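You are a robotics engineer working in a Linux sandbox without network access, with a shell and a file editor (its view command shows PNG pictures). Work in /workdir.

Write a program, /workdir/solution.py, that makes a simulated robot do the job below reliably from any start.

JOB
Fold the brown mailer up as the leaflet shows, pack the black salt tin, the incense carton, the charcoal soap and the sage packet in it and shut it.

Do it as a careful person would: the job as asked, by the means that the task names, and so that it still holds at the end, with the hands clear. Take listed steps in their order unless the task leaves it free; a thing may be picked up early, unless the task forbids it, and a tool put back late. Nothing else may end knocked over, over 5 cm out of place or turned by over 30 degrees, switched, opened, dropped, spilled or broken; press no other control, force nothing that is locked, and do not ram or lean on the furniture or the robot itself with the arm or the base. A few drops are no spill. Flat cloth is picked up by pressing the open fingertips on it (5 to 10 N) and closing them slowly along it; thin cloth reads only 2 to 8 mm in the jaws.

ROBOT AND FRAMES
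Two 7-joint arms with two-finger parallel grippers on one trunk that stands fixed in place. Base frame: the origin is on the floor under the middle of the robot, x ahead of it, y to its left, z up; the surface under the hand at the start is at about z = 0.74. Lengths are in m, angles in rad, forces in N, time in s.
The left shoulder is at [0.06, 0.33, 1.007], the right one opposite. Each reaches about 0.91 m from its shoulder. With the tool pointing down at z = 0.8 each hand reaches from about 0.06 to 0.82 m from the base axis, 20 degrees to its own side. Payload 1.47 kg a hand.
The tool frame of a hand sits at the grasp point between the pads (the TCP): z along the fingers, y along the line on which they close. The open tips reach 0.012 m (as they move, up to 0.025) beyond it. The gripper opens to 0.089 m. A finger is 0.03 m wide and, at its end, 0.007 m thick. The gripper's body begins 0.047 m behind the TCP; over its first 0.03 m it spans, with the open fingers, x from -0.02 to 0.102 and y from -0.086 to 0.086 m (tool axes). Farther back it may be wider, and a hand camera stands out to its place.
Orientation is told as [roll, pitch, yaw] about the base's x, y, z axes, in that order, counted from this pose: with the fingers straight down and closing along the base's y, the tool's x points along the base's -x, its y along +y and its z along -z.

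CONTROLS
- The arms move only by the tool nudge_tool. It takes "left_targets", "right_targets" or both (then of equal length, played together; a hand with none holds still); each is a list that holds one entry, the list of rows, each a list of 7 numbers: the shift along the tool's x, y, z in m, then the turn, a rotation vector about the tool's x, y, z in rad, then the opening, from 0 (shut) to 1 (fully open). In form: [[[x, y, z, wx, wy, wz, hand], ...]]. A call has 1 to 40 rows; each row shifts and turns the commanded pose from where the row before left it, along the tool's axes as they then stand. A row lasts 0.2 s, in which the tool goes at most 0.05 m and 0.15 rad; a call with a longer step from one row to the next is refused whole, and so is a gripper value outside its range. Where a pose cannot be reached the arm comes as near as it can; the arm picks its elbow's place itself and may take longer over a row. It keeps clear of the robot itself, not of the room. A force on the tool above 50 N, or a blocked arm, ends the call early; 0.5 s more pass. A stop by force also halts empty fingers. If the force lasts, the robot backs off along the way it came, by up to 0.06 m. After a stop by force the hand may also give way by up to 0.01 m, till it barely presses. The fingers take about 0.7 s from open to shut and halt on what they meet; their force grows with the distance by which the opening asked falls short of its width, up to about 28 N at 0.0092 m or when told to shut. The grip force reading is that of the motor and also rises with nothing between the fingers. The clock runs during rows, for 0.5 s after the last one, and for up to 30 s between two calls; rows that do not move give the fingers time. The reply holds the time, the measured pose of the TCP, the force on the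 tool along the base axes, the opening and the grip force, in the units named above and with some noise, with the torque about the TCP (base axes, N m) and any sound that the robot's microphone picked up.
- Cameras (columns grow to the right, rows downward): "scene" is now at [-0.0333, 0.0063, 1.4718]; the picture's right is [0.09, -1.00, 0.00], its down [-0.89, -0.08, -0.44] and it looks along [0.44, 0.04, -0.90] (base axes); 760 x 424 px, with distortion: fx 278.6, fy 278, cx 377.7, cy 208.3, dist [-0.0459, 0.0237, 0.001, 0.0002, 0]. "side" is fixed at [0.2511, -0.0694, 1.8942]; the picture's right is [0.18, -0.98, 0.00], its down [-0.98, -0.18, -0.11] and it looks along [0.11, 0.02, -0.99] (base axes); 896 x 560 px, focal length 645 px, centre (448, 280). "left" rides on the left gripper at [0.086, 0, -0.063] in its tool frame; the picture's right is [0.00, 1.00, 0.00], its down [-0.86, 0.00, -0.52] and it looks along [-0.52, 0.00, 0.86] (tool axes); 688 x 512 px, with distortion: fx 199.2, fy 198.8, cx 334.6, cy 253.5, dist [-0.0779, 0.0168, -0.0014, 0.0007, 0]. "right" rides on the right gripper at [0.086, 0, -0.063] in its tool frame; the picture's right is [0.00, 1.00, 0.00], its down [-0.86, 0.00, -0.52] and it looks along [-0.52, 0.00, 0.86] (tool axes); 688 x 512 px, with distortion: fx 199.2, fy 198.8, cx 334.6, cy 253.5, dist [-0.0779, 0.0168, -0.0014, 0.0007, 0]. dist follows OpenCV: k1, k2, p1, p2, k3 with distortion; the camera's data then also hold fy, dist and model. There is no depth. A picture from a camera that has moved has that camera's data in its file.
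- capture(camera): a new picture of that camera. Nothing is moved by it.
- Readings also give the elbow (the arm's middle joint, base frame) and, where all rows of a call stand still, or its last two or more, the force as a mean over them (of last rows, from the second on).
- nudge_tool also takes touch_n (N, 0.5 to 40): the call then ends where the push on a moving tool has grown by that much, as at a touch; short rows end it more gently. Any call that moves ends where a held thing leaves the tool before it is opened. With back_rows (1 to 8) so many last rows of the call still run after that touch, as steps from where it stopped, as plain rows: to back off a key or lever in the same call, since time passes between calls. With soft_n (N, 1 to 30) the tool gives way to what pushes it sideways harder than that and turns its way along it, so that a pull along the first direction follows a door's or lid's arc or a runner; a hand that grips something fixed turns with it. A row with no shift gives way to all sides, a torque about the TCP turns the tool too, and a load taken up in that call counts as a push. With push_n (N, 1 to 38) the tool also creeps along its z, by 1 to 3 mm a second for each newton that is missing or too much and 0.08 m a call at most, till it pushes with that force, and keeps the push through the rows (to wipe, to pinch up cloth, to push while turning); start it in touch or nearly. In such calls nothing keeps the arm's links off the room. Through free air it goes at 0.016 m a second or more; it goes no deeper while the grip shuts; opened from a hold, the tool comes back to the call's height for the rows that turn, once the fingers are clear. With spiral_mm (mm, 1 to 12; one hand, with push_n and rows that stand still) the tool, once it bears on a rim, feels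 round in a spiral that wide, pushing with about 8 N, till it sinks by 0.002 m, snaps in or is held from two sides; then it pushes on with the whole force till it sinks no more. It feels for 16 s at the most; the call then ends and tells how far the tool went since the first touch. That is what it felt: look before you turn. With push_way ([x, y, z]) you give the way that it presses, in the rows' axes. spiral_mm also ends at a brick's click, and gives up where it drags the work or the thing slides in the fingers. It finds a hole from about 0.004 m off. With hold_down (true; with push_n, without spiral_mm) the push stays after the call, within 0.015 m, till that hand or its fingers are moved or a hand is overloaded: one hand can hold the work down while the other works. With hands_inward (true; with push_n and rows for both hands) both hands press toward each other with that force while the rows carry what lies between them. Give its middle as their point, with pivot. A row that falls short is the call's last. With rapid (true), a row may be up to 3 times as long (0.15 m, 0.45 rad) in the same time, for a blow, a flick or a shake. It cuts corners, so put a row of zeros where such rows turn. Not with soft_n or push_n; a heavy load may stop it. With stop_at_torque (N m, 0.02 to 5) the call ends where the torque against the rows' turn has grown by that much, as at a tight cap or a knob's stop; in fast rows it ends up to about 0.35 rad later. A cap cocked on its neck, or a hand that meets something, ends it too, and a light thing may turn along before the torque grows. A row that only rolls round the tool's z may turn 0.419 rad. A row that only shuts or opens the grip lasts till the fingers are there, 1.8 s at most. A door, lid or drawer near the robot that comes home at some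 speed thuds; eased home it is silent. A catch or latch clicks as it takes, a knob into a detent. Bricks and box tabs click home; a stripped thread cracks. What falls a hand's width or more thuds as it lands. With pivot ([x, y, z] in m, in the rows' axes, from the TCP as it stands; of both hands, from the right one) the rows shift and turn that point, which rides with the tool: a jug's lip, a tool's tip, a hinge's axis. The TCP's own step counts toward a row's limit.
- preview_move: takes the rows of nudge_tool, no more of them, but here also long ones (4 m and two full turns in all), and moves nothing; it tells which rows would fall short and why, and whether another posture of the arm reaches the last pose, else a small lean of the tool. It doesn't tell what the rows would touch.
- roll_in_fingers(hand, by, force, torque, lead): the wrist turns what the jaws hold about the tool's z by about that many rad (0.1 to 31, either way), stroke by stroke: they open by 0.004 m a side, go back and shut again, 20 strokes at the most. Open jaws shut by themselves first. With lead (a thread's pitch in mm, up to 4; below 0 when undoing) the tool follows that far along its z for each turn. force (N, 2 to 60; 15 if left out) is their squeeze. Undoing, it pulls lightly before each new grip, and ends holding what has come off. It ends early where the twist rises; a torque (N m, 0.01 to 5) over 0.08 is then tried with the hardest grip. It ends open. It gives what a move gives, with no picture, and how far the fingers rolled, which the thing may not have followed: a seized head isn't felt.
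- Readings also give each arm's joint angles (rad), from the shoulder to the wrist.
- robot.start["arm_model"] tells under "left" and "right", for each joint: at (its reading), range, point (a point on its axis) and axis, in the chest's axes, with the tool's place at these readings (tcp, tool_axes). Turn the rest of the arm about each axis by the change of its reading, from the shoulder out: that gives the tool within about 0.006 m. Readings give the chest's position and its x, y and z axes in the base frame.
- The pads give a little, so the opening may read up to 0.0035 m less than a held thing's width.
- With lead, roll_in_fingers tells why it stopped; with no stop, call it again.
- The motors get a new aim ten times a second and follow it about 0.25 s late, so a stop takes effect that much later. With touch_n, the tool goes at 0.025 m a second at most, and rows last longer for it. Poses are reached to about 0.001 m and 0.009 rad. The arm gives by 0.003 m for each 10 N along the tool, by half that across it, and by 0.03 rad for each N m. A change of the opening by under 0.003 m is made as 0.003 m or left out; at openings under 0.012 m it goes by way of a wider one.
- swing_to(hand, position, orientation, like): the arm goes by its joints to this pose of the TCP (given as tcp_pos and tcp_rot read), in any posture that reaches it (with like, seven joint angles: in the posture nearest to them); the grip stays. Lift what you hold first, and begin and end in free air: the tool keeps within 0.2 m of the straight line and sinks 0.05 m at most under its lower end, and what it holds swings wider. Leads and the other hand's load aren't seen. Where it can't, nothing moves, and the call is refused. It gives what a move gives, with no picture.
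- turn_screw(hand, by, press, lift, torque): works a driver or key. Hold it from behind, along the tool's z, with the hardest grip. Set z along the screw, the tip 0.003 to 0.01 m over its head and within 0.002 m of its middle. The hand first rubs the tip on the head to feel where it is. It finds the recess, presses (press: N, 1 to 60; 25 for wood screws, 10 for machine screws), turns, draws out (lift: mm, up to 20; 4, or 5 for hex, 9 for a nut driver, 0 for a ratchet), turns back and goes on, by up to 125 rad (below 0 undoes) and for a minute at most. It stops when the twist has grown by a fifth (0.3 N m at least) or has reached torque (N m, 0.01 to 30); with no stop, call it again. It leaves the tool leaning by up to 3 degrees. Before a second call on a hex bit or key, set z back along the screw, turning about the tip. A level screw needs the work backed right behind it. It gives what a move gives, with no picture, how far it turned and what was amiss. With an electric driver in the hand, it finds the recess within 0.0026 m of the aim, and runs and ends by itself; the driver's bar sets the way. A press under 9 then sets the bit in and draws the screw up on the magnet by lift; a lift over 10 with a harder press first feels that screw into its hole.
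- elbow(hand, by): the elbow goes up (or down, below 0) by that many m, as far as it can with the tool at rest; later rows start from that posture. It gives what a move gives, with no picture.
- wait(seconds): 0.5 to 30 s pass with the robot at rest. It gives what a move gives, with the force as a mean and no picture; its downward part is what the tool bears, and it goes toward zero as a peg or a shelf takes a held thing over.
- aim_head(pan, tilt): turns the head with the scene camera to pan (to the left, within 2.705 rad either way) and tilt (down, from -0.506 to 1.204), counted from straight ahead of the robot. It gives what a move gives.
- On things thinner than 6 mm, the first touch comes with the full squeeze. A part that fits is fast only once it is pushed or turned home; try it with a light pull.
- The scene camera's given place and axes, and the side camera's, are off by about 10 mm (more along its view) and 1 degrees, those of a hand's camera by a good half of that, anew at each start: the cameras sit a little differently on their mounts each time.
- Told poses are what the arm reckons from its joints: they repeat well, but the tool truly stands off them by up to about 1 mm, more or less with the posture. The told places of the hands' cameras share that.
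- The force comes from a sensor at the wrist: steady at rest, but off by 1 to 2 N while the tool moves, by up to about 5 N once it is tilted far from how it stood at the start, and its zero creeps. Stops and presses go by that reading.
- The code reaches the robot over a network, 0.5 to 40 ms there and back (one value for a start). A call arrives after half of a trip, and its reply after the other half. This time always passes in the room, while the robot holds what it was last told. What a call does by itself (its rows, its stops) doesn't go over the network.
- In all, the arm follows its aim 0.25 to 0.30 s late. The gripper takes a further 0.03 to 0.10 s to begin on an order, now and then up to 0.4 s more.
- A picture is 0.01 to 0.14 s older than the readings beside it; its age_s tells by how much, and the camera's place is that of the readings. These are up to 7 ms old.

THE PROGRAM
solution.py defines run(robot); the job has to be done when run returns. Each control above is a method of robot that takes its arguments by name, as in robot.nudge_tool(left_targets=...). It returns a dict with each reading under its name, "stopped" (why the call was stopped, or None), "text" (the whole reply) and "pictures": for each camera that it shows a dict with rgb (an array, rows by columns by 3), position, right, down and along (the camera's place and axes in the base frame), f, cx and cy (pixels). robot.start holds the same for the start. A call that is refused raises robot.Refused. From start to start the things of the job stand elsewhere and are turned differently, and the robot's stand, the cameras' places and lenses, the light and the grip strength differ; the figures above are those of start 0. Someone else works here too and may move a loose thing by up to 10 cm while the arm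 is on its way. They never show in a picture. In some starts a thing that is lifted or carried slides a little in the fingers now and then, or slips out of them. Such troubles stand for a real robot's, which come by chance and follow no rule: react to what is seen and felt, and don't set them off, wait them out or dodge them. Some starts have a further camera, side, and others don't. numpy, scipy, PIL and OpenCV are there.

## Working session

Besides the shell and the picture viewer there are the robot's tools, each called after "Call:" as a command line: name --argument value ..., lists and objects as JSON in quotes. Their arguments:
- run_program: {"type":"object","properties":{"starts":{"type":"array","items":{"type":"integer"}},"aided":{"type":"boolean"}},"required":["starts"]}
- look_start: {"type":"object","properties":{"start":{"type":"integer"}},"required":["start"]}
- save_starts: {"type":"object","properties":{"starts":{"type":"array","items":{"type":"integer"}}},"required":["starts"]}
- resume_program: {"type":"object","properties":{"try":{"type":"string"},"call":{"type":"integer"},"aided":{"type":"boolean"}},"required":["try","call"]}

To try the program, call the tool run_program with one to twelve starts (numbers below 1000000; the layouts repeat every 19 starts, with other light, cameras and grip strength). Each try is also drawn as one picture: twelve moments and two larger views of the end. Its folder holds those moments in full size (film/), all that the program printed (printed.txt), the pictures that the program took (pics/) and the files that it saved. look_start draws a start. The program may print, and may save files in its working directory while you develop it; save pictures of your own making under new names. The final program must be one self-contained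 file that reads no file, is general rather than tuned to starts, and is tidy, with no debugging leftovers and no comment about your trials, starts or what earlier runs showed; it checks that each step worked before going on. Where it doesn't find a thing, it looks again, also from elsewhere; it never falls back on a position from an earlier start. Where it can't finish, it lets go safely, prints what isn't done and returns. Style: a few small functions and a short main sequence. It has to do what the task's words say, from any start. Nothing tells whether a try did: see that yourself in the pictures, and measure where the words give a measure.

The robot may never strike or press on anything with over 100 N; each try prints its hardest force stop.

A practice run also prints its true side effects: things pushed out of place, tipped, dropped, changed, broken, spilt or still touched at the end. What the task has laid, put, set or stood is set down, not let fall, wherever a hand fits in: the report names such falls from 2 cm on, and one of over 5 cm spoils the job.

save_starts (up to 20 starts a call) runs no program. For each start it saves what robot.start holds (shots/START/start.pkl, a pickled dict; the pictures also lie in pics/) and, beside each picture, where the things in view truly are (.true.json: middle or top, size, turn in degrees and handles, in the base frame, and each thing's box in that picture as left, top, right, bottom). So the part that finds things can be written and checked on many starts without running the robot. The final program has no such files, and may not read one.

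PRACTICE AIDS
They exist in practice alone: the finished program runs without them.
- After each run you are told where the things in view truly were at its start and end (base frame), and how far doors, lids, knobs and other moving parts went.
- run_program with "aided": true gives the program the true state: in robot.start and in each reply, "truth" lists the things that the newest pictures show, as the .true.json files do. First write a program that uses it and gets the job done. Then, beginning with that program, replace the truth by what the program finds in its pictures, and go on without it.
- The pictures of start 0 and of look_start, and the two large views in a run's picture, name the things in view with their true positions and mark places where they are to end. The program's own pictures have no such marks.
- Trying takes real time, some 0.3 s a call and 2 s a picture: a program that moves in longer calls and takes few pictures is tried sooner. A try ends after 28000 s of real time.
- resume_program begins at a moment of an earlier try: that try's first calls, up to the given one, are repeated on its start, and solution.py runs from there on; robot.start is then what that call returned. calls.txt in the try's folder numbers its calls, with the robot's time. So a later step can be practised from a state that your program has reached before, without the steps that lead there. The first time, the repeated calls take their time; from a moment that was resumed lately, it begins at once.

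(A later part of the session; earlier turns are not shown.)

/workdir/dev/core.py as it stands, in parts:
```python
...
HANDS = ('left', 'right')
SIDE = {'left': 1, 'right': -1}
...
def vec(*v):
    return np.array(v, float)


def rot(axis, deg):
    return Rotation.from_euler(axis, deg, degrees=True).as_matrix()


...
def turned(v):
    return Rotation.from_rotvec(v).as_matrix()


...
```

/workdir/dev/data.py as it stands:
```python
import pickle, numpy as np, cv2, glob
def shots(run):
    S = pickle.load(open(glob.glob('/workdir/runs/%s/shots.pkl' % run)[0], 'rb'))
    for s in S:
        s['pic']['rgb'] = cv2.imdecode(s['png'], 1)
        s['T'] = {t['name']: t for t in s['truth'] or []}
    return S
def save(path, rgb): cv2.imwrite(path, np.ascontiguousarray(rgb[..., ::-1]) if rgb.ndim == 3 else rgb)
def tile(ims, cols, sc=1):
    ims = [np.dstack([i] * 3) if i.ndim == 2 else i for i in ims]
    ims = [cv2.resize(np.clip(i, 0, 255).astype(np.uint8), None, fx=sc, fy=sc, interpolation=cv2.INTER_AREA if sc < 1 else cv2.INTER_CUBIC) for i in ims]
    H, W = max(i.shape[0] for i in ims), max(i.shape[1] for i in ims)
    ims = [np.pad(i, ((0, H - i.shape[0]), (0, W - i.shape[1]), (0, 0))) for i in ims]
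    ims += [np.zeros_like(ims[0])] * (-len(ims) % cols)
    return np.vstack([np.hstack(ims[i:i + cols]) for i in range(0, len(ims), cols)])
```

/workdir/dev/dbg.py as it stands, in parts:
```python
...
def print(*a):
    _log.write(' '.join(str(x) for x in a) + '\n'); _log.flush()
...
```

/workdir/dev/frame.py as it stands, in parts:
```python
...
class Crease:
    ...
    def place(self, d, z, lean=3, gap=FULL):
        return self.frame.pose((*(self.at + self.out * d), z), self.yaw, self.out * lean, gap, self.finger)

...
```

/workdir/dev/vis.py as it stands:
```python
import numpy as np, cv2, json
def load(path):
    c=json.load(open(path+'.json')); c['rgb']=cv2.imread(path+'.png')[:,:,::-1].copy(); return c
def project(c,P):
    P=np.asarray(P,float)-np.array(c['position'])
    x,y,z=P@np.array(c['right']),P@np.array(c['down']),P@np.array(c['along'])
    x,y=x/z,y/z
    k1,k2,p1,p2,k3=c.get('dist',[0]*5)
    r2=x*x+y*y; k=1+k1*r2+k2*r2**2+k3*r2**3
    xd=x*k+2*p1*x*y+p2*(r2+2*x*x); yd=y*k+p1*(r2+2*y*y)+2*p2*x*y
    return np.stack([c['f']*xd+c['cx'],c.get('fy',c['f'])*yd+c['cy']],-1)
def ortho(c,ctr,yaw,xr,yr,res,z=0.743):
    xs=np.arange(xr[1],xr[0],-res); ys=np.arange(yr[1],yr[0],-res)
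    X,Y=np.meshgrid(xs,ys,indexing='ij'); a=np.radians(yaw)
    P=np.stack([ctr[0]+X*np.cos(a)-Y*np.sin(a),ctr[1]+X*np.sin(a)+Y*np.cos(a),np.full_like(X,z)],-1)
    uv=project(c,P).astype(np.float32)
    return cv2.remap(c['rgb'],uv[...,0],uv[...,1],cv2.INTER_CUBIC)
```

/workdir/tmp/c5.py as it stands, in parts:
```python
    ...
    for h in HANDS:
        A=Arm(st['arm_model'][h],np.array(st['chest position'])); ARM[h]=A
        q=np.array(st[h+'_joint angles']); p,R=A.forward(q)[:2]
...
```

View /workdir/tmp/m.png

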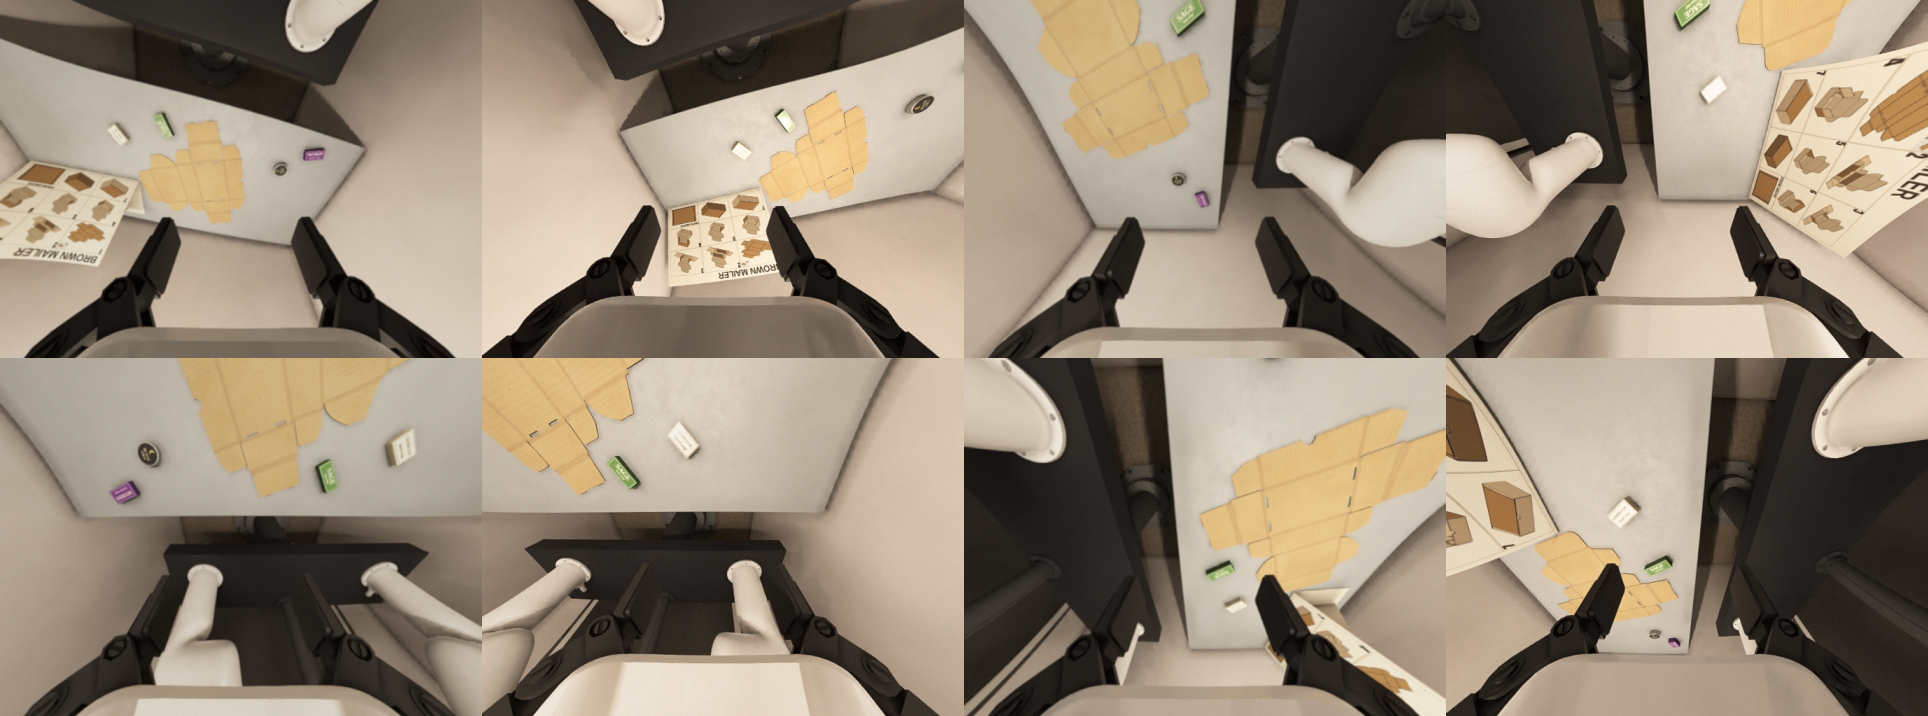

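```bash
cd /workdir
cat > tmp/v.py <<'E'
from data import *
from vis import *
import glob
ims=[]
for r in sorted(glob.glob('/workdir/runs/049*')):
    S=shots(r.split('/')[-1]); T={}
    for s in S: T.update(s['T'])
    L=T.get('leaflet'); print(r[-7:], L and (L['centre'],L['yaw'],L['size']), [round(s['pic']['f']) for s in S[:2]], S[0]['pic']['rgb'].shape,S[1]['pic']['rgb'].shape, S[1]['pic']['dist'])
    ims.append(ortho(S[0]['pic'],(0,0),0,(.1,.95),(-.75,.75),.0025,.74))
save('tmp/m.png',tile(ims,3,1))
E
dev/py tmp/v.py
```

```text
start19 ([0.595, -0.393, 0.873], -77.0, [0.42, 0.193, 0.265]) [199, 199] (512, 688, 3) (512, 688, 3) [-0.0779  0.0168 -0.0014  0.0007  0.    ]
start20 None [199, 199] (512, 688, 3) (512, 688, 3) [-0.0779  0.0168 -0.0014  0.0007  0.    ]
start21 ([0.625, -0.422, 0.873], -87.0, [0.42, 0.193, 0.265]) [199, 199] (512, 688, 3) (512, 688, 3) [-0.0779  0.0168 -0.0014  0.0007  0.    ]
start24 ([0.645, -0.318, 0.873], -90.0, [0.42, 0.193, 0.265]) [199, 199] (512, 688, 3) (512, 688, 3) [-0.0779  0.0168 -0.0014  0.0007  0.    ]
start29 None [199, 199] (512, 688, 3) (512, 688, 3) [-0.0779  0.0168 -0.0014  0.0007  0.    ]
start33 None [199, 199] (512, 688, 3) (512, 688, 3) [-0.0779  0.0168 -0.0014  0.0007  0.    ]
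start35 ([0.75, -0.307, 0.873], -87.0, [0.42, 0.193, 0.265]) [199, 199] (512, 688, 3) (512, 688, 3) [-0.0779  0.0168 -0.0014  0.0007  0.    ]
start37 None [199, 199] (512, 688, 3) (512, 688, 3) [-0.0779  0.0168 -0.0014  0.0007  0.    ]
```

View /workdir/tmp/m.png

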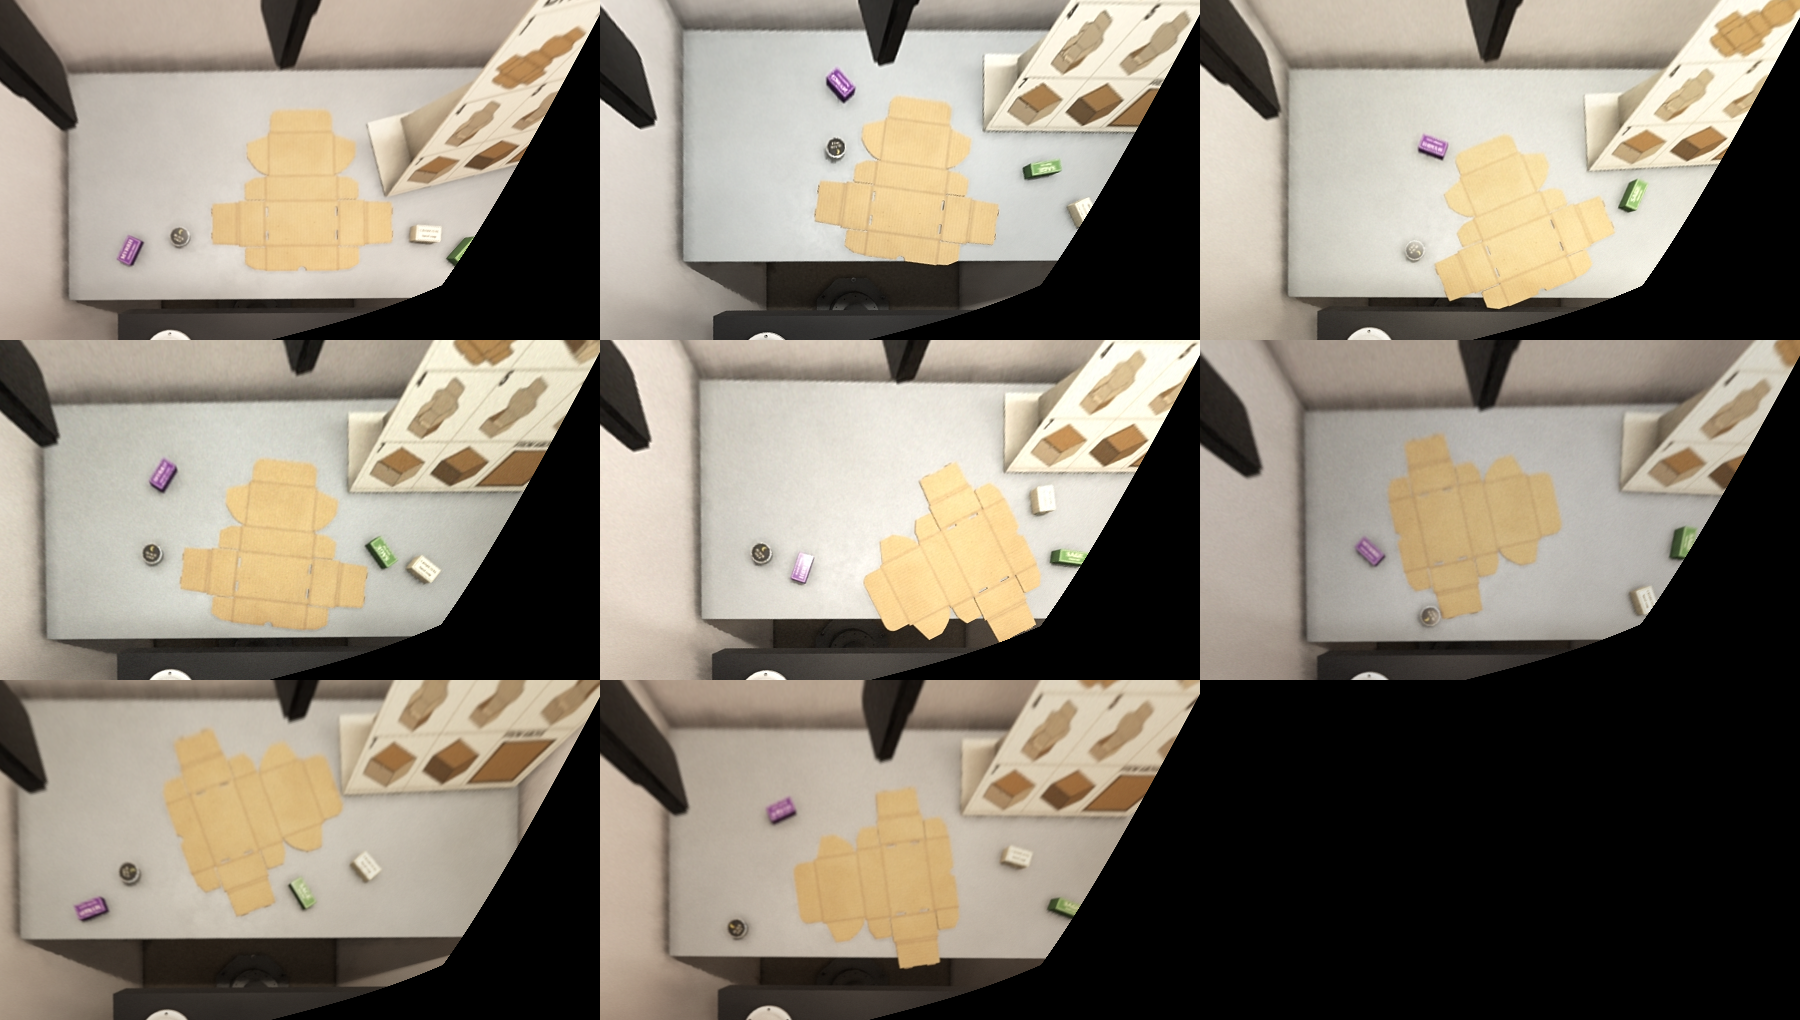

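```bash
cd /workdir/dev; cat > see.py <<'E'

from scipy.optimize import least_squares

TABLE = .74         # height of the table top
BOARD = .003        # thickness of the mailer's board


def mirrored(half):
    return half + [(u, -v) for u, v in half[::-1]]


# The blank, laid flat: for each panel the one it hangs on, a point and the direction of that crease, and its outline.
PANELS = {
    'floor': (None, None, None, mirrored([(-.0563, .0932), (.0563, .0932)])),
    'front': ('floor', (-.0563, 0), (0, 1), mirrored([(-.111, .003), (-.1195, .01), (-.1195, .0898), (-.0563, .0898)])),
    'back': ('floor', (.0563, 0), (0, -1), mirrored([(.0563, .0898), (.1195, .0898)])),
    'lid': ('back', (.1195, 0), (0, -1), mirrored([(.1195, .082), (.229, .082)])),
    'tuck': ('lid', (.229, 0), (0, -1), mirrored([(.229, .077), (.272, .077), (.281, .073), (.285, .064)]))}
for side, s in SIDE.items():
    for name, parent, outline in (
            ('wall', 'floor', [(-.058, .0932), (-.058, .1564), (.058, .1564), (.058, .0932)]),
            ('rim', side + ' wall', [(-.054, .1564), (-.054, .1631), (.054, .1631), (.054, .1564)]),
            ('lining', side + ' rim', [(-.054, .1631), (-.0505, .225), (.0505, .225), (.054, .1631)]),
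            ('front ear', 'front', [(-.116, .0898), (-.116, .122), (-.101, .1423), (-.06, .1423), (-.06, .0898)]),
            ('back ear', 'back', [(.06, .0898), (.06, .1423), (.101, .1423), (.116, .122), (.116, .0898)]),
            ('wing', 'lid', [(.124, .082), (.126, .098), (.137, .116), (.155, .13), (.178, .137), (.205, .137), (.224, .092), (.224, .082)])):
        PANELS[f'{side} {name}'] = (parent, (0, s * outline[0][1]), (s, 0), [(u, s * v) for u, v in outline[::s]])


def along(outline, step):
    """Points along a clockwise outline, and the outward direction at each."""
    points, outward = [], []
    for a, b in zip(np.array(outline), np.roll(outline, -1, 0)):
        n = int(max(1, np.linalg.norm(b - a) / step))
        points += [(*(a + (b - a) * (i + .5) / n), 0) for i in range(n)]
        outward += [vec(a[1] - b[1], b[0] - a[0], 0) / np.linalg.norm(b - a)] * n
    return np.array(points), np.array(outward)


EDGES = {name: along(panel[3], .005) for name, panel in PANELS.items()}


def panels(place, angles):
    """Axes and origin of each panel, with the floor at place (x, y, yaw) and the creases folded by these angles."""
    out = {'floor': (rot('z', place[2]), vec(*place[:2], TABLE + BOARD / 2))}
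    for name, (parent, point, axis, _) in list(PANELS.items())[1:]:
        (R, t), Q, point = out[parent], turned(np.radians(angles.get(name, 0)) * vec(*axis, 0)), vec(*point, 0)
        out[name] = R @ Q, t + R @ (point - Q @ point)
    return out


def edges(place, angles):
    """Points on all panels' edges, with the outward direction and the panel's normal at each."""
    parts = [(EDGES[n][0] @ R.T + t, EDGES[n][1] @ R.T, np.tile(R[:, 2], (len(EDGES[n][0]), 1))) for n, (R, t) in panels(place, angles).items()]
    return [np.vstack(p) for p in zip(*parts)]


class View:
    """A picture from a hand's camera. Its mounting error (shift and turn) is shared by all its views."""

    def __init__(self, picture, mount):
        self.mount, self.position = mount, np.array(picture['position'])
        self.axes = np.array([picture[k] for k in ('right', 'down', 'along')])
        self.focal, self.centre = vec(picture['f'], picture.get('fy', picture['f'])), vec(picture['cx'], picture['cy'])
        self.dist = picture.get('dist', [0] * 5)
        self.rgb = cv2.GaussianBlur(picture['rgb'].astype(np.float32), (0, 0), .6)
        red, _, blue = cv2.split(self.rgb)
        self.brown = (red - blue) / (red + blue + 40)

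    def project(self, points):
        X = ((points - self.position) @ self.axes.T - self.mount[:3]) @ turned(self.mount[3:])
        x, y = (X[..., i] / np.maximum(X[..., 2], .01) for i in (0, 1))
        (k1, k2, p1, p2, k3), r = self.dist, x * x + y * y
        k = 1 + r * (k1 + r * (k2 + r * k3))
        bent = np.stack([x * k + 2 * p1 * x * y + p2 * (r + 2 * x * x), y * k + p1 * (r + 2 * y * y) + 2 * p2 * x * y], -1)
        return np.clip(bent * self.focal + self.centre, -2000, 2000)

    def sample(self, image, pixels):
        """The image's values at these pixels; NaN beyond its border."""
        grid = pixels.reshape(-1, pixels.shape[-2], 2).astype(np.float32)
        out = cv2.remap(image, grid, None, cv2.INTER_LINEAR, borderValue=[np.nan] * 4)
        return out.reshape(pixels.shape[:-1] + image.shape[2:])

    def across(self, points, outward, normal):
        """Pixels of edge points, and the outward direction across the edge in the picture."""
        at = self.project(points)
        run = self.project(points + np.cross(normal, outward) * 1e-4) - at
        way = run[..., ::-1] * (1, -1) / (np.linalg.norm(run, axis=-1, keepdims=True) + 1e-12)
        return at, way * np.sign(((self.project(points + outward * 1e-4) - at) * way).sum(-1, keepdims=True))

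    def outline(self, place, angles, span):
        """Match the mailer's outline with the brown in the picture: which edge points, on which face, lie where."""
        points, outward, normal = edges(place, angles)
        at, way = self.across(points, outward, normal)
        face = np.sign(((self.project(points + normal * 1e-4) - at) * way).sum(1, keepdims=True)) * BOARD / 2
        cover = np.zeros_like(self.brown)
        for part in np.split(at, np.cumsum([len(e[0]) for e in EDGES.values()])[:-1]):
            cv2.fillConvexPoly(cover, cv2.convexHull(np.round(part * 16).astype(np.int32)), 1, shift=4)
        at, steps = self.project(points + normal * face), np.arange(-span - 1.5, span + 1.6, .5)
        line = at[:, None] + way[:, None] * steps[:, None]
        brown = self.sample(self.brown, line)
        fall = np.nan_to_num(brown[:, :-4] - brown[:, 4:])
        best = fall[:, 1:-1].argmax(1) + 1
        a, b, c = (fall[np.arange(len(at)), best + i] for i in (-1, 0, 1))
        offset = steps[best + 2] + .25 * (c - a) / np.maximum(2 * b - a - c, 1e-6)
        good = (b > .06) & (b >= np.maximum(a, c)) & (self.sample(cover, line)[:, steps >= 2].max(1) == 0)
        return good, face[good], (at + way * offset[:, None])[good], way[good]


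def fit_mailer(views, place, angles, loose=(), mounts=(), spans=(10, 5, 3, 2)):
    """Bring the model's outline onto the pictures; frees the place, the loose angles and the given camera mounts."""
    angles, count = dict(angles), len(loose)
    first = np.r_[place, [angles.get(n, 0) for n in loose], np.ravel(mounts)]
    scale = np.r_[.01, .01, 5, [5] * count, [.006, .006, .006, .012, .012, .012] * len(mounts)]

    def misses(x, matches):
        state = first + x * scale
        angles.update(zip(loose, state[3:]))
        for mount, value in zip(mounts, state[3 + count:].reshape(-1, 6)):
            mount[:] = value
        points, _, normal = edges(state[:3], angles)
        return np.concatenate([((v.project(points[good] + normal[good] * face) - at) * way).sum(1)
                               for v, (good, face, at, way) in zip(views, matches)] + [x * .3])

    x = np.zeros(len(first))
    for span in spans:
        matches = [v.outline((first + x * scale)[:3], angles, span) for v in views]
        x = least_squares(misses, x, args=(matches,), loss='cauchy', f_scale=span / 4, max_nfev=8).x
        miss = misses(x, matches)[:-len(x)]
    return (first + x * scale)[:3], angles, miss, matches


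CELL = .005         # grid of the maps


def ground(z=TABLE):
    return np.stack(np.meshgrid(np.arange(.0, 1., CELL), np.arange(-.8, .8, CELL), [z], indexing='ij'), -1)[:, :, 0]


def find_blank(views):
    """Rough place of the flat blank: where its shape covers the most brown, with none around it."""
    grid = ground()
    brown = np.nan_to_num(np.fmax.reduce([v.sample(v.brown, v.project(grid)) for v in views]))
    brown, best = np.clip(brown / .1 - 1.2, 0, 1).astype(np.float32), (0, None)
    for yaw in range(-180, 180, 4):
        shape = np.zeros((131, 131), np.float32)
        for *_, outline in PANELS.values():
            cv2.fillPoly(shape, [np.round(np.array(outline) @ rot('z', yaw)[:2, :2].T / CELL + 65).astype(np.int32)[:, ::-1]], 1)
        score = cv2.filter2D(brown, -1, (2 * shape - cv2.dilate(shape, np.ones((7, 7)))) / shape.sum(), borderType=cv2.BORDER_CONSTANT)
        if score.max() > best[0]:
            best = score.max(), vec(*grid.reshape(-1, 3)[score.argmax(), :2], yaw)
    return best
E
cat > ../tmp/t2.py <<'E'
from data import *
import time,sys
np.set_printoptions(suppress=True,precision=2,linewidth=200)
for f in ('core','see'): exec(open('/workdir/dev/%s.py'%f).read())
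ALL=[]
for r in sorted(glob.glob('/workdir/runs/049*')):
    S=shots(r.split('/')[-1])[:8]; T={}
    for s in S: T.update(s['T'])
    mounts={h:np.zeros(6) for h in HANDS}
    V=[View(s['pic'],mounts[s['hand']]) for s in S]
    t=time.time(); sc,p=find_blank(V[:2]); t1=time.time()
    p2,a,miss,mt=fit_mailer(V,p,{},mounts=list(mounts.values()),spans=(12,8,4,2,2))
    m=T['brown mailer']; tr=vec(*m['centre'][:2],m['yaw']+90)
    print(r[-7:],'%.2f'%sc,(p-tr)*[1e3,1e3,1],(p2-tr)*[1e3,1e3,1],len(miss),'med %.2f'%np.median(np.abs(miss)),[m*[1e3,1e3,1e3,57,57,57] for m in mounts.values()],'%.1f %.1f'%(t1-t,time.time()-t1))
    ALL.append((p2,[m.copy() for m in mounts.values()]))
pickle.dump(ALL,open('/workdir/tmp/cal.pkl','wb'))
E
cd ..; dev/py tmp/t2.py
```

```text
start19 0.85 [ 1. -3.  0.] [-0.34 -0.16 -0.11] 1979 med 0.28 [array([ 1.87, -1.32, -8.18, -0.33, -0.03,  0.55]), array([ 4.75,  7.47, -4.61,  0.49,  0.07,  0.15])] 0.4 0.6
start20 0.78 [-4.  3.  0.] [-0.43 -0.29  0.18] 1860 med 0.35 [array([-2.04, -1.7 ,  0.32, -0.14, -0.29,  0.05]), array([  2.74,   2.92, -16.21,   0.08,  -0.52,   0.1 ])] 0.3 0.6
start21 0.65 [-3. 14. -3.] [ 1.05  1.08 -0.31] 1852 med 0.42 [array([ 2.65, -6.73, -8.21, -0.39,  0.24, -0.31]), array([-1.46, -1.31,  8.56, -0.49, -0.17, -0.72])] 0.4 0.8
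start24 0.93 [ 4. -5. -1.] [0.36 0.21 0.53] 2040 med 0.30 [array([ 4.22, -6.16,  1.98,  0.24,  0.16,  0.56]), array([ 1.05, -0.13,  0.24, -0.23,  0.29, -0.04])] 0.4 0.7
start29 0.84 [-1. -4. -1.] [-0.09 -0.95  0.37] 1874 med 0.42 [array([ 0.81, -2.96,  3.65,  0.73, -0.  , -0.53]), array([-1.54,  2.96, 11.34,  0.27,  0.18,  0.46])] 0.4 0.8
start33 0.95 [2. 1. 2.] [ 1.26 -0.02 -0.04] 1818 med 0.32 [array([-1.26,  1.79, -1.17, -0.07,  0.14,  0.6 ]), array([-2.35, -4.86, -2.04,  0.05, -0.22,  0.34])] 0.4 0.6
start35 0.92 [ 1. -1.  2.] [ 1.06 -0.91 -0.21] 1718 med 0.27 [array([ 1.09, -3.16,  3.34,  0.75, -0.44,  0.36]), array([ 1.38,  0.77, -1.22, -0.58,  0.45, -0.21])] 0.4 0.6
start37 0.93 [ 4. -5.  1.] [-0.36  0.26 -0.39] 1838 med 0.33 [array([  2.73,   2.27, -14.35,   0.44,   0.27,  -0.29]), array([ 2.67, -9.15,  5.65, -0.12,  0.45,  0.64])] 0.3 0.7
```

```bash
cd /workdir; cat > tmp/t3.py <<'E'
from data import *
for f in ('core','see'): exec(open('/workdir/dev/%s.py'%f).read())
CAL=pickle.load(open('/workdir/tmp/cal.pkl','rb'))
res=.00035
U,Vv=np.meshgrid(np.arange(.3,-.135,-res),np.arange(.24,-.02,-res),indexing='ij')
acc=0;w=0
for r,(p,ms) in zip(sorted(glob.glob('/workdir/runs/049*')),CAL):
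    S=shots(r.split('/')[-1])[:8]; mounts=dict(zip(HANDS,ms))
    for s in S[2:]:
        v=View(s['pic'],mounts[s['hand']])
        for sg in (1,-1):
            P=np.stack([U,sg*Vv,0*U],-1)@rot('z',p[2]).T+vec(p[0],p[1],.743)
            im=v.sample(s['pic']['rgb'].astype(np.float32),v.project(P))
            d=P-v.position; dist=np.linalg.norm(d,axis=-1); ww=(np.abs(d[...,2])/dist)**6/dist**4*np.isfinite(im[...,0])*(np.nan_to_num(im).sum(-1)>150)
            acc=acc+np.nan_to_num(im)*ww[...,None]; w=w+ww
im=(acc/w[...,None]); im=np.clip((im-100)*1.9,0,255).astype(np.uint8).copy()
for n,(pts,_) in EDGES.items():
    for u,v,_ in pts: cv2.circle(im,(int((.24-v)/res*4),int((.3-u)/res*4)),4,(255,0,0),-1,shift=2)
save('tmp/m.png',np.ascontiguousarray(np.rot90(im)))
E
dev/py tmp/t3.py
```

```text
(no output)
```

View /workdir/tmp/m.png

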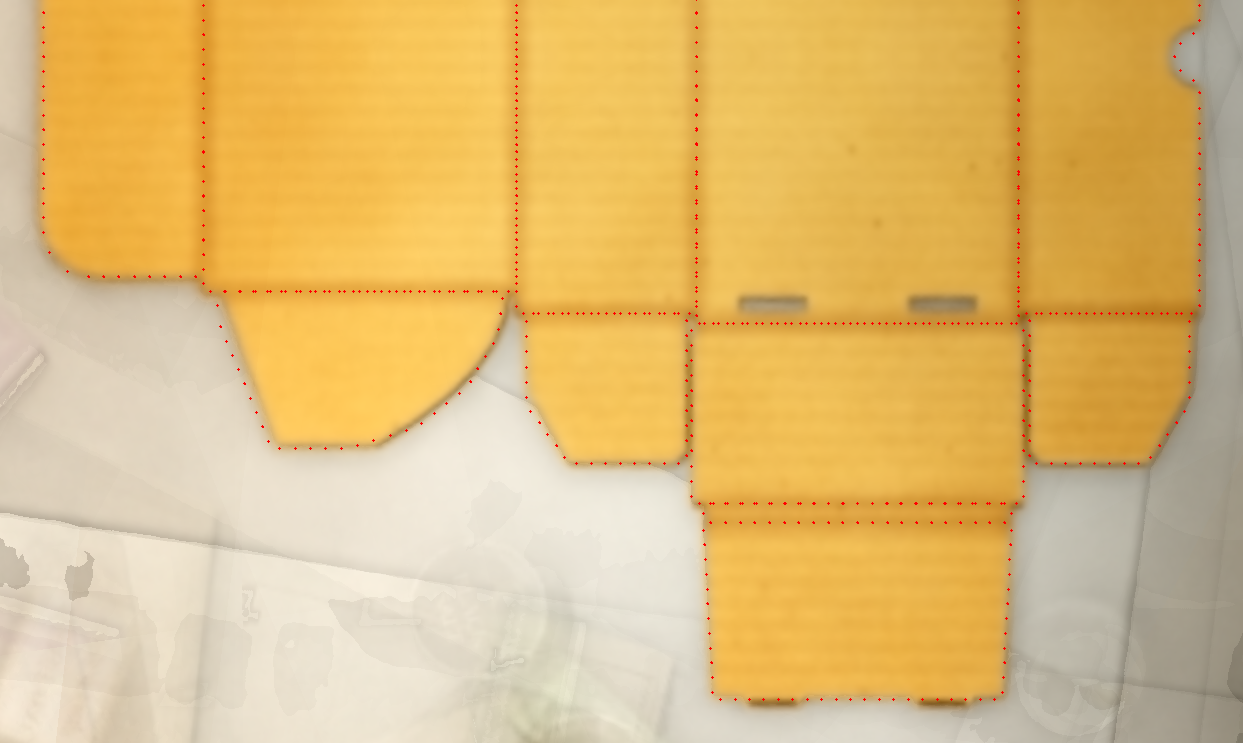

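```bash
cd /workdir; cat > tmp/t4.py <<'E'
from data import *
for f in ('core','see'): exec(open('/workdir/dev/%s.py'%f).read())
CAL=pickle.load(open('/workdir/tmp/cal.pkl','rb'))
names=sum([[n]*len(e[0]) for n,e in EDGES.items()],[]); flat=np.vstack([e[0] for e in EDGES.values()]); out=np.vstack([e[1] for e in EDGES.values()])
rows=[]
for k,(r,(p,ms)) in enumerate(zip(sorted(glob.glob('/workdir/runs/049*')),CAL)):
    S=shots(r.split('/')[-1])[:8]; mounts=dict(zip(HANDS,ms))
    P,O,N=edges(p,{})
    for s in S:
        v=View(s['pic'],mounts[s['hand']]); good,face,at,way=v.outline(p,{},3)
        q=P[good]+N[good]*face; m=((at-v.project(q))*way).sum(1); sc=((v.project(q+O[good]*.001)-v.project(q))*way).sum(1)
        rows+=[(i,a,b,f,k) for i,a,b,f in zip(np.flatnonzero(good),m,sc,face[:,0])]
R=np.array(rows)
for lo,hi in ((0,.25),(.25,.4),(.4,.6),(.6,2)):
    for sg in (-1,1):
        m=(R[:,2]>lo)&(R[:,2]<=hi)&(R[:,3]*sg>0); print('px/mm',lo,hi,sg,m.sum(),'%.2f %.2f'%(np.median(R[m,1]),np.median(np.abs(R[m,1]-np.median(R[m,1])))))
print([round(np.median(R[R[:,4]==k,1]),2) for k in range(8)])
seg={}
for i,a,b,f,k in rows:
    if b>.35: i=int(i); seg.setdefault((names[i].replace('left ','').replace('right ',''),round(out[i,0],2),round(out[i,1]*np.sign(flat[i,1]),2)),[]).append(a/b)
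for k,v in seg.items():
    if len(v)>15: print(k,len(v),'%.2f'%np.median(v))
E
dev/py tmp/t4.py | sed 's/np.float64//g'
```

```text
px/mm 0 0.25 -1 1 1.07 0.00
px/mm 0 0.25 1 641 -0.02 0.25
px/mm 0.25 0.4 -1 595 -0.19 0.25
px/mm 0.25 0.4 1 2955 -0.04 0.31
px/mm 0.4 0.6 -1 2247 -0.14 0.34
px/mm 0.4 0.6 1 5163 -0.05 0.32
px/mm 0.6 2 -1 1523 -0.09 0.46
px/mm 0.6 2 1 2146 -0.06 0.41
[(-0.07), (-0.14), (-0.13), (-0.11), (0.1), (-0.02), (-0.06), (-0.09)]
('front', (-1.0), (0.0)) 1396 -0.00
('tuck', (0.0), (1.0)) 575 0.35
('wall', (-1.0), (0.0)) 196 -0.28
('wall', (0.0), (1.0)) 48 0.92
('wall', (1.0), (0.0)) 209 -0.45
('rim', (-1.0), (0.0)) 90 -0.04
('rim', (1.0), (0.0)) 93 -0.16
('lining', (-1.0), (0.06)) 1048 -0.08
('lining', (0.0), (1.0)) 1538 0.17
('lining', (1.0), (0.06)) 1121 -0.22
('front ear', (-1.0), (0.0)) 559 0.62
('front ear', (-0.8), (0.59)) 403 -0.71
('front ear', (0.0), (1.0)) 664 -0.06
('back ear', (0.0), (1.0)) 693 0.02
('back ear', (0.8), (0.59)) 447 -1.04
('wing', (-0.29), (0.96)) 363 -0.01
('wing', (0.0), (1.0)) 410 -0.98
('back ear', (1.0), (-0.0)) 409 -0.23
('wing', (-0.61), (0.79)) 368 -2.22
('wing', (-0.85), (0.52)) 323 -1.13
('lid', (0.0), (1.0)) 46 0.70
('lid', (1.0), (0.0)) 36 0.77
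('tuck', (0.41), (0.91)) 62 -1.73
('tuck', (0.91), (0.41)) 61 -1.57
('tuck', (1.0), (0.0)) 761 0.79
('wing', (0.92), (0.39)) 559 -2.83
('wing', (1.0), (0.0)) 64 -2.83
('wing', (-0.99), (0.12)) 47 0.39
```

```bash
cd /workdir; python3 - <<'E'
s=open('dev/see.py').read()
s=s.replace("[(.124, .082), (.126, .098), (.137, .116), (.155, .13), (.178, .137), (.205, .137), (.224, .092), (.224, .082)]","[(.1215, .082), (.127, .101), (.137, .114), (.153, .127), (.169, .136), (.204, .136), (.2215, .082)]")
s=s.replace("(-.116, .0898), (-.116, .122), (-.101, .1423)","(-.1163, .0898), (-.1163, .12), (-.1, .1423)").replace("(.101, .1423), (.116, .122), (.116, .0898)","(.1, .1423), (.1163, .12), (.1163, .0898)")
s=s.replace("(.229, .077), (.272, .077), (.281, .073), (.285, .064)","(.229, .077), (.269, .077), (.28, .072), (.2855, .061)")
open('dev/see.py','w').write(s)
t=s.replace("bent * self.focal + self.centre","bent * self.focal * (1 + self.mount[6:8] + self.mount[8] * r[..., None]) + self.centre + self.mount[9:11]").replace("self.mount[3:]","self.mount[3:6]").replace(".012, .012, .012]",".012, .012, .012,.02,.02,.01,5,5]").replace("reshape(-1, 6)","reshape(-1, 11)")
open('tmp/see2.py','w').write(t)
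E
dev/py tmp/t2.py; sed -e "s#for f in ('core','see')#for f in ('core','../tmp/see2')#; s/zeros(6)/zeros(11)/; s/m\*\[1e3,1e3,1e3,57,57,57\]/m[6:]*[100,100,100,1,1]/; s/cal.pkl/cal2.pkl/" tmp/t2.py > tmp/t2b.py; dev/py tmp/t2b.py
```

```text
start19 0.85 [ 1. -3.  0.] [-0.33 -0.19 -0.1 ] 2004 med 0.24 [array([ 2.07, -1.27, -7.83, -0.32, -0.06,  0.57]), array([ 4.6 ,  7.06, -4.36,  0.46,  0.09,  0.12])] 0.4 0.7
start20 0.78 [-4.  3.  0.] [-0.43 -0.09  0.18] 1883 med 0.29 [array([-2.12, -1.79,  0.5 , -0.14, -0.28,  0.05]), array([  3.01,   3.82, -16.03,   0.2 ,  -0.55,   0.1 ])] 0.4 1.4
start21 0.65 [2. 4. 1.] [ 1.26  0.68 -0.27] 1917 med 0.34 [array([ 2.63, -6.41, -8.44, -0.36,  0.27, -0.36]), array([-1.88, -1.15,  9.51, -0.44, -0.1 , -0.73])] 0.4 0.7
start24 0.93 [ 4. -5. -1.] [0.38 0.18 0.54] 2082 med 0.25 [array([ 4.09, -5.85,  2.23,  0.29,  0.18,  0.57]), array([ 0.9 , -0.18,  0.42, -0.23,  0.31, -0.04])] 0.4 0.7
start29 0.84 [-1. -4. -1.] [-0.93 -1.05 -0.02] 1885 med 0.46 [array([ 3.14, -1.4 ,  3.35,  0.85, -0.32, -0.18]), array([-1.68,  2.83, 12.66,  0.33,  0.08,  0.69])] 0.4 0.8
start33 0.95 [2. 1. 2.] [ 1.04 -0.27 -0.06] 1861 med 0.26 [array([-1.47,  2.05, -0.69,  0.  ,  0.15,  0.65]), array([-1.84, -4.66, -1.7 ,  0.08, -0.24,  0.3 ])] 0.4 0.6
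start35 0.92 [ 6. -1.  2.] [ 0.82 -0.86 -0.2 ] 1764 med 0.23 [array([ 0.79, -3.53,  3.86,  0.72, -0.4 ,  0.35]), array([ 1.38,  1.05, -1.15, -0.55,  0.45, -0.22])] 0.4 0.6
start37 0.94 [4. 0. 1.] [-0.57  0.06 -0.43] 1896 med 0.26 [array([  2.87,   2.54, -14.36,   0.47,   0.24,  -0.25]), array([ 3.29, -9.36,  6.36, -0.11,  0.36,  0.63])] 0.4 0.6
start19 0.85 [ 1. -3.  0.] [-0.34 -0.09 -0.09] 2003 med 0.23 [array([-0.43, -0.41,  0.  , -0.23, -1.15]), array([-0.33, -0.39, -0.11, -0.79, -0.37])] 0.4 0.9
start20 0.78 [-4.  3.  0.] [-0.45  0.11  0.19] 1885 med 0.28 [array([ 0.66,  0.98, -0.08, -1.08, -0.31]), array([ 0.56,  0.47, -0.09, -0.09,  1.08])] 0.4 1.1
start21 0.65 [2. 4. 1.] [ 1.09  0.8  -0.27] 1928 med 0.31 [array([ 0.96,  1.05, -0.25, -1.72,  0.68]), array([-0.19,  0.26,  0.21,  0.56, -2.18])] 0.4 1.6
start24 0.93 [ 4. -5. -1.] [0.35 0.11 0.57] 2090 med 0.23 [array([-0.26, -0.28,  0.02, -0.34, -0.4 ]), array([-0.12, -0.07, -0.08, -0.49, -0.79])] 0.4 1.1
start29 0.84 [-1. -4. -1.] [-0.88 -0.72 -0.01] 1892 med 0.39 [array([-0.55, -0.58,  0.34, -0.14,  1.2 ]), array([ 0.51, -0.09, -0.84, -0.72,  4.87])] 0.4 1.4
start33 0.95 [2. 1. 2.] [ 1.07 -0.18 -0.04] 1857 med 0.24 [array([-0.39, -0.54,  0.06,  0.2 , -0.14]), array([-0.47, -0.98,  0.05, -1.36,  0.13])] 0.4 1.2
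start35 0.92 [ 6. -1.  2.] [ 0.76 -0.89 -0.17] 1760 med 0.19 [array([-0.31, -0.52,  0.06, -0.12, -0.25]), array([-0.09, -0.07, -0.04, -0.73, -0.97])] 0.4 0.9
start37 0.94 [4. 0. 1.] [-0.47  0.01 -0.39] 1897 med 0.23 [array([-0.42, -0.59,  0.07, -0.17, -0.74]), array([-0.23, -0.13,  0.15, -0.39, -2.24])] 0.4 1.1
```

```bash
cd /workdir/dev; python3 - <<'E'
s=open('see.py').read()
s=s[:s.index("CELL = .005")]
s+='''def block(long, wide):
    return mirrored([(-long / 2, wide / 2), (long / 2, wide / 2)])


class Map:
    """What the views show of a level patch, seen from straight above: its edges and its colour."""

    def __init__(self, views, centre, half, z, cell):
        axes = [np.arange(c - h, c + h, cell) for c, h in zip(centre, half)]
        self.cell, self.grid = cell, np.stack(np.meshgrid(*axes, [z], indexing='ij'), -1)[:, :, 0]
        edges, colours = [], []
        for view in views:
            pixels = view.project(self.grid)
            shade = view.sample(view.shade, pixels)
            slope = (np.gradient(shade, axis=0) + 1j * np.gradient(shade, axis=1)) / cell
            edges.append((slope ** 2).sum(-1) / ((np.abs(slope) ** 2).sum(-1) + SOFT ** 2) ** POW * SOFT ** (2 * POW - 2))
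            colours.append(shade - view.grey)
        seen = np.isfinite(edges).sum(0)
        self.edges = np.nansum(edges, 0) / np.maximum(seen, 1)
        self.colour = np.ma.median(np.ma.masked_invalid(colours), 0).filled(0)

    def spread(self, image, kernel):
        return cv2.filter2D(image.astype(np.float32), -1, kernel.astype(np.float32), borderType=cv2.BORDER_CONSTANT)

    def match(self, outlines, yaws, tint=None, allowed=1):
        """Score and place (x, y, yaw) at which a shape fits best the edges and, if given, a map of its tint."""
        size, best = int(max(np.linalg.norm(o, axis=1).max() for o in outlines) / self.cell) + 2, (0, None)
        for yaw in yaws:
            area = np.zeros((2 * size + 1,) * 2, np.float32)
            for outline in outlines:
                corners = np.array(outline) @ rot('z', yaw)[:2, :2].T / self.cell + size
                cv2.fillPoly(area, [np.round(corners[:, ::-1] * 16).astype(np.int32)], 1, shift=4)
            rim = (lambda du, dv: (du + 1j * dv) ** 2)(*np.gradient(cv2.GaussianBlur(area, (0, 0), .7)))
            rim /= np.abs(rim).sum()
            score = (self.spread(self.edges.real, rim.real) + self.spread(self.edges.imag, rim.imag)) * allowed
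            if tint is not None:
                score *= np.maximum(self.spread(tint, area / area.sum()), 0)
            if score.max() > best[0]:
                best = score.max(), vec(*self.grid.reshape(-1, 3)[score.argmax(), :2], yaw)
        return best
SOFT, POW = 10, 1
'''
s=s.replace("""        self.brown = (red - blue) / (red + blue + 40)
""","""        self.brown, self.shade = (red - blue) / (red + blue + 40), np.log(self.rgb + 20)
        table = self.sample(self.shade, self.project(np.mgrid[.3:.7:20j, -.5:.5:50j, TABLE:1].T.reshape(1, -1, 3)))[0]
        table = table[table[:, 1] > 4.5]
        self.grey = np.median(table[np.argsort(table[:, 0] - table[:, 2])[:len(table) // 2 + 1]], 0)
""")
open('see.py','w').write(s)
E
cat > ../tmp/t5.py <<'E'
from data import *
import time
np.set_printoptions(suppress=True,precision=2,linewidth=200)
for f in ('core','see'): exec(open('/workdir/dev/%s.py'%f).read())
CAL=pickle.load(open('/workdir/tmp/cal.pkl','rb'))
ims=[]
for k,(r,(p,ms)) in enumerate(zip(sorted(glob.glob('/workdir/runs/049*')),CAL)):
    S=shots(r.split('/')[-1])[:8]; mounts=dict(zip(HANDS,ms)); T={}
    for s in S: T.update(s['T'])
    V=[View(s['pic'],mounts[s['hand']]) for s in S]
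    t=time.time(); m=Map(V,(.53,0),(.43,.75),.759,.003); g=Map(V[:2],(.53,0),(.43,.75),.74,.003)
    out=[]
    for n in ('black salt tin','incense carton','charcoal soap','sage packet'):
        d=np.linalg.norm(m.grid[...,:2]-T[n]['centre'][:2],axis=-1)<.014; out.append(m.colour[d].mean(0))
    print(r[-7:],*out,'%.1f'%(time.time()-t))
    if k in (0,4,5,6): ims+=[(np.exp(m.colour)*170)[::-1,::-1],np.abs(m.edges)[::-1,::-1]*255,np.abs(g.edges)[::-1,::-1]*255]
save('tmp/m.png',tile(ims,3,1.2))
E
cd ..; dev/py tmp/t5.py
```

```text
start19 [-0.6  -0.67 -0.77] [-0.16 -0.43 -0.14] [0.1  0.1  0.08] [-0.15 -0.05 -0.28] 0.5
start20 [-0.53 -0.59 -0.7 ] [-0.1  -0.38 -0.06] [0.09 0.07 0.05] [-0.07  0.01 -0.19] 0.4
start21 [-0.54 -0.61 -0.74] [-0.09 -0.34 -0.05] [0.07 0.05 0.02] [-0.08  0.   -0.19] 0.4
start24 [-0.57 -0.63 -0.74] [-0.12 -0.4  -0.09] [0.16 0.16 0.11] [ 0.03  0.11 -0.04] 0.4
start29 [-0.63 -0.69 -0.79] [-0.12 -0.34 -0.09] [0.12 0.11 0.09] [-0.1  -0.01 -0.23] 0.4
start33 [-0.59 -0.68 -0.82] [-0.14 -0.38 -0.12] [0.12 0.12 0.06] [-0.11 -0.01 -0.25] 0.4
start35 [-0.57 -0.63 -0.75] [-0.15 -0.41 -0.14] [0.14 0.16 0.17] [-0.08  0.02 -0.19] 0.4
start37 [-0.61 -0.69 -0.82] [-0.1  -0.37 -0.07] [0.13 0.14 0.13] [-0.12 -0.04 -0.25] 0.4<string>:151: RuntimeWarning: invalid value encountered in divide
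```

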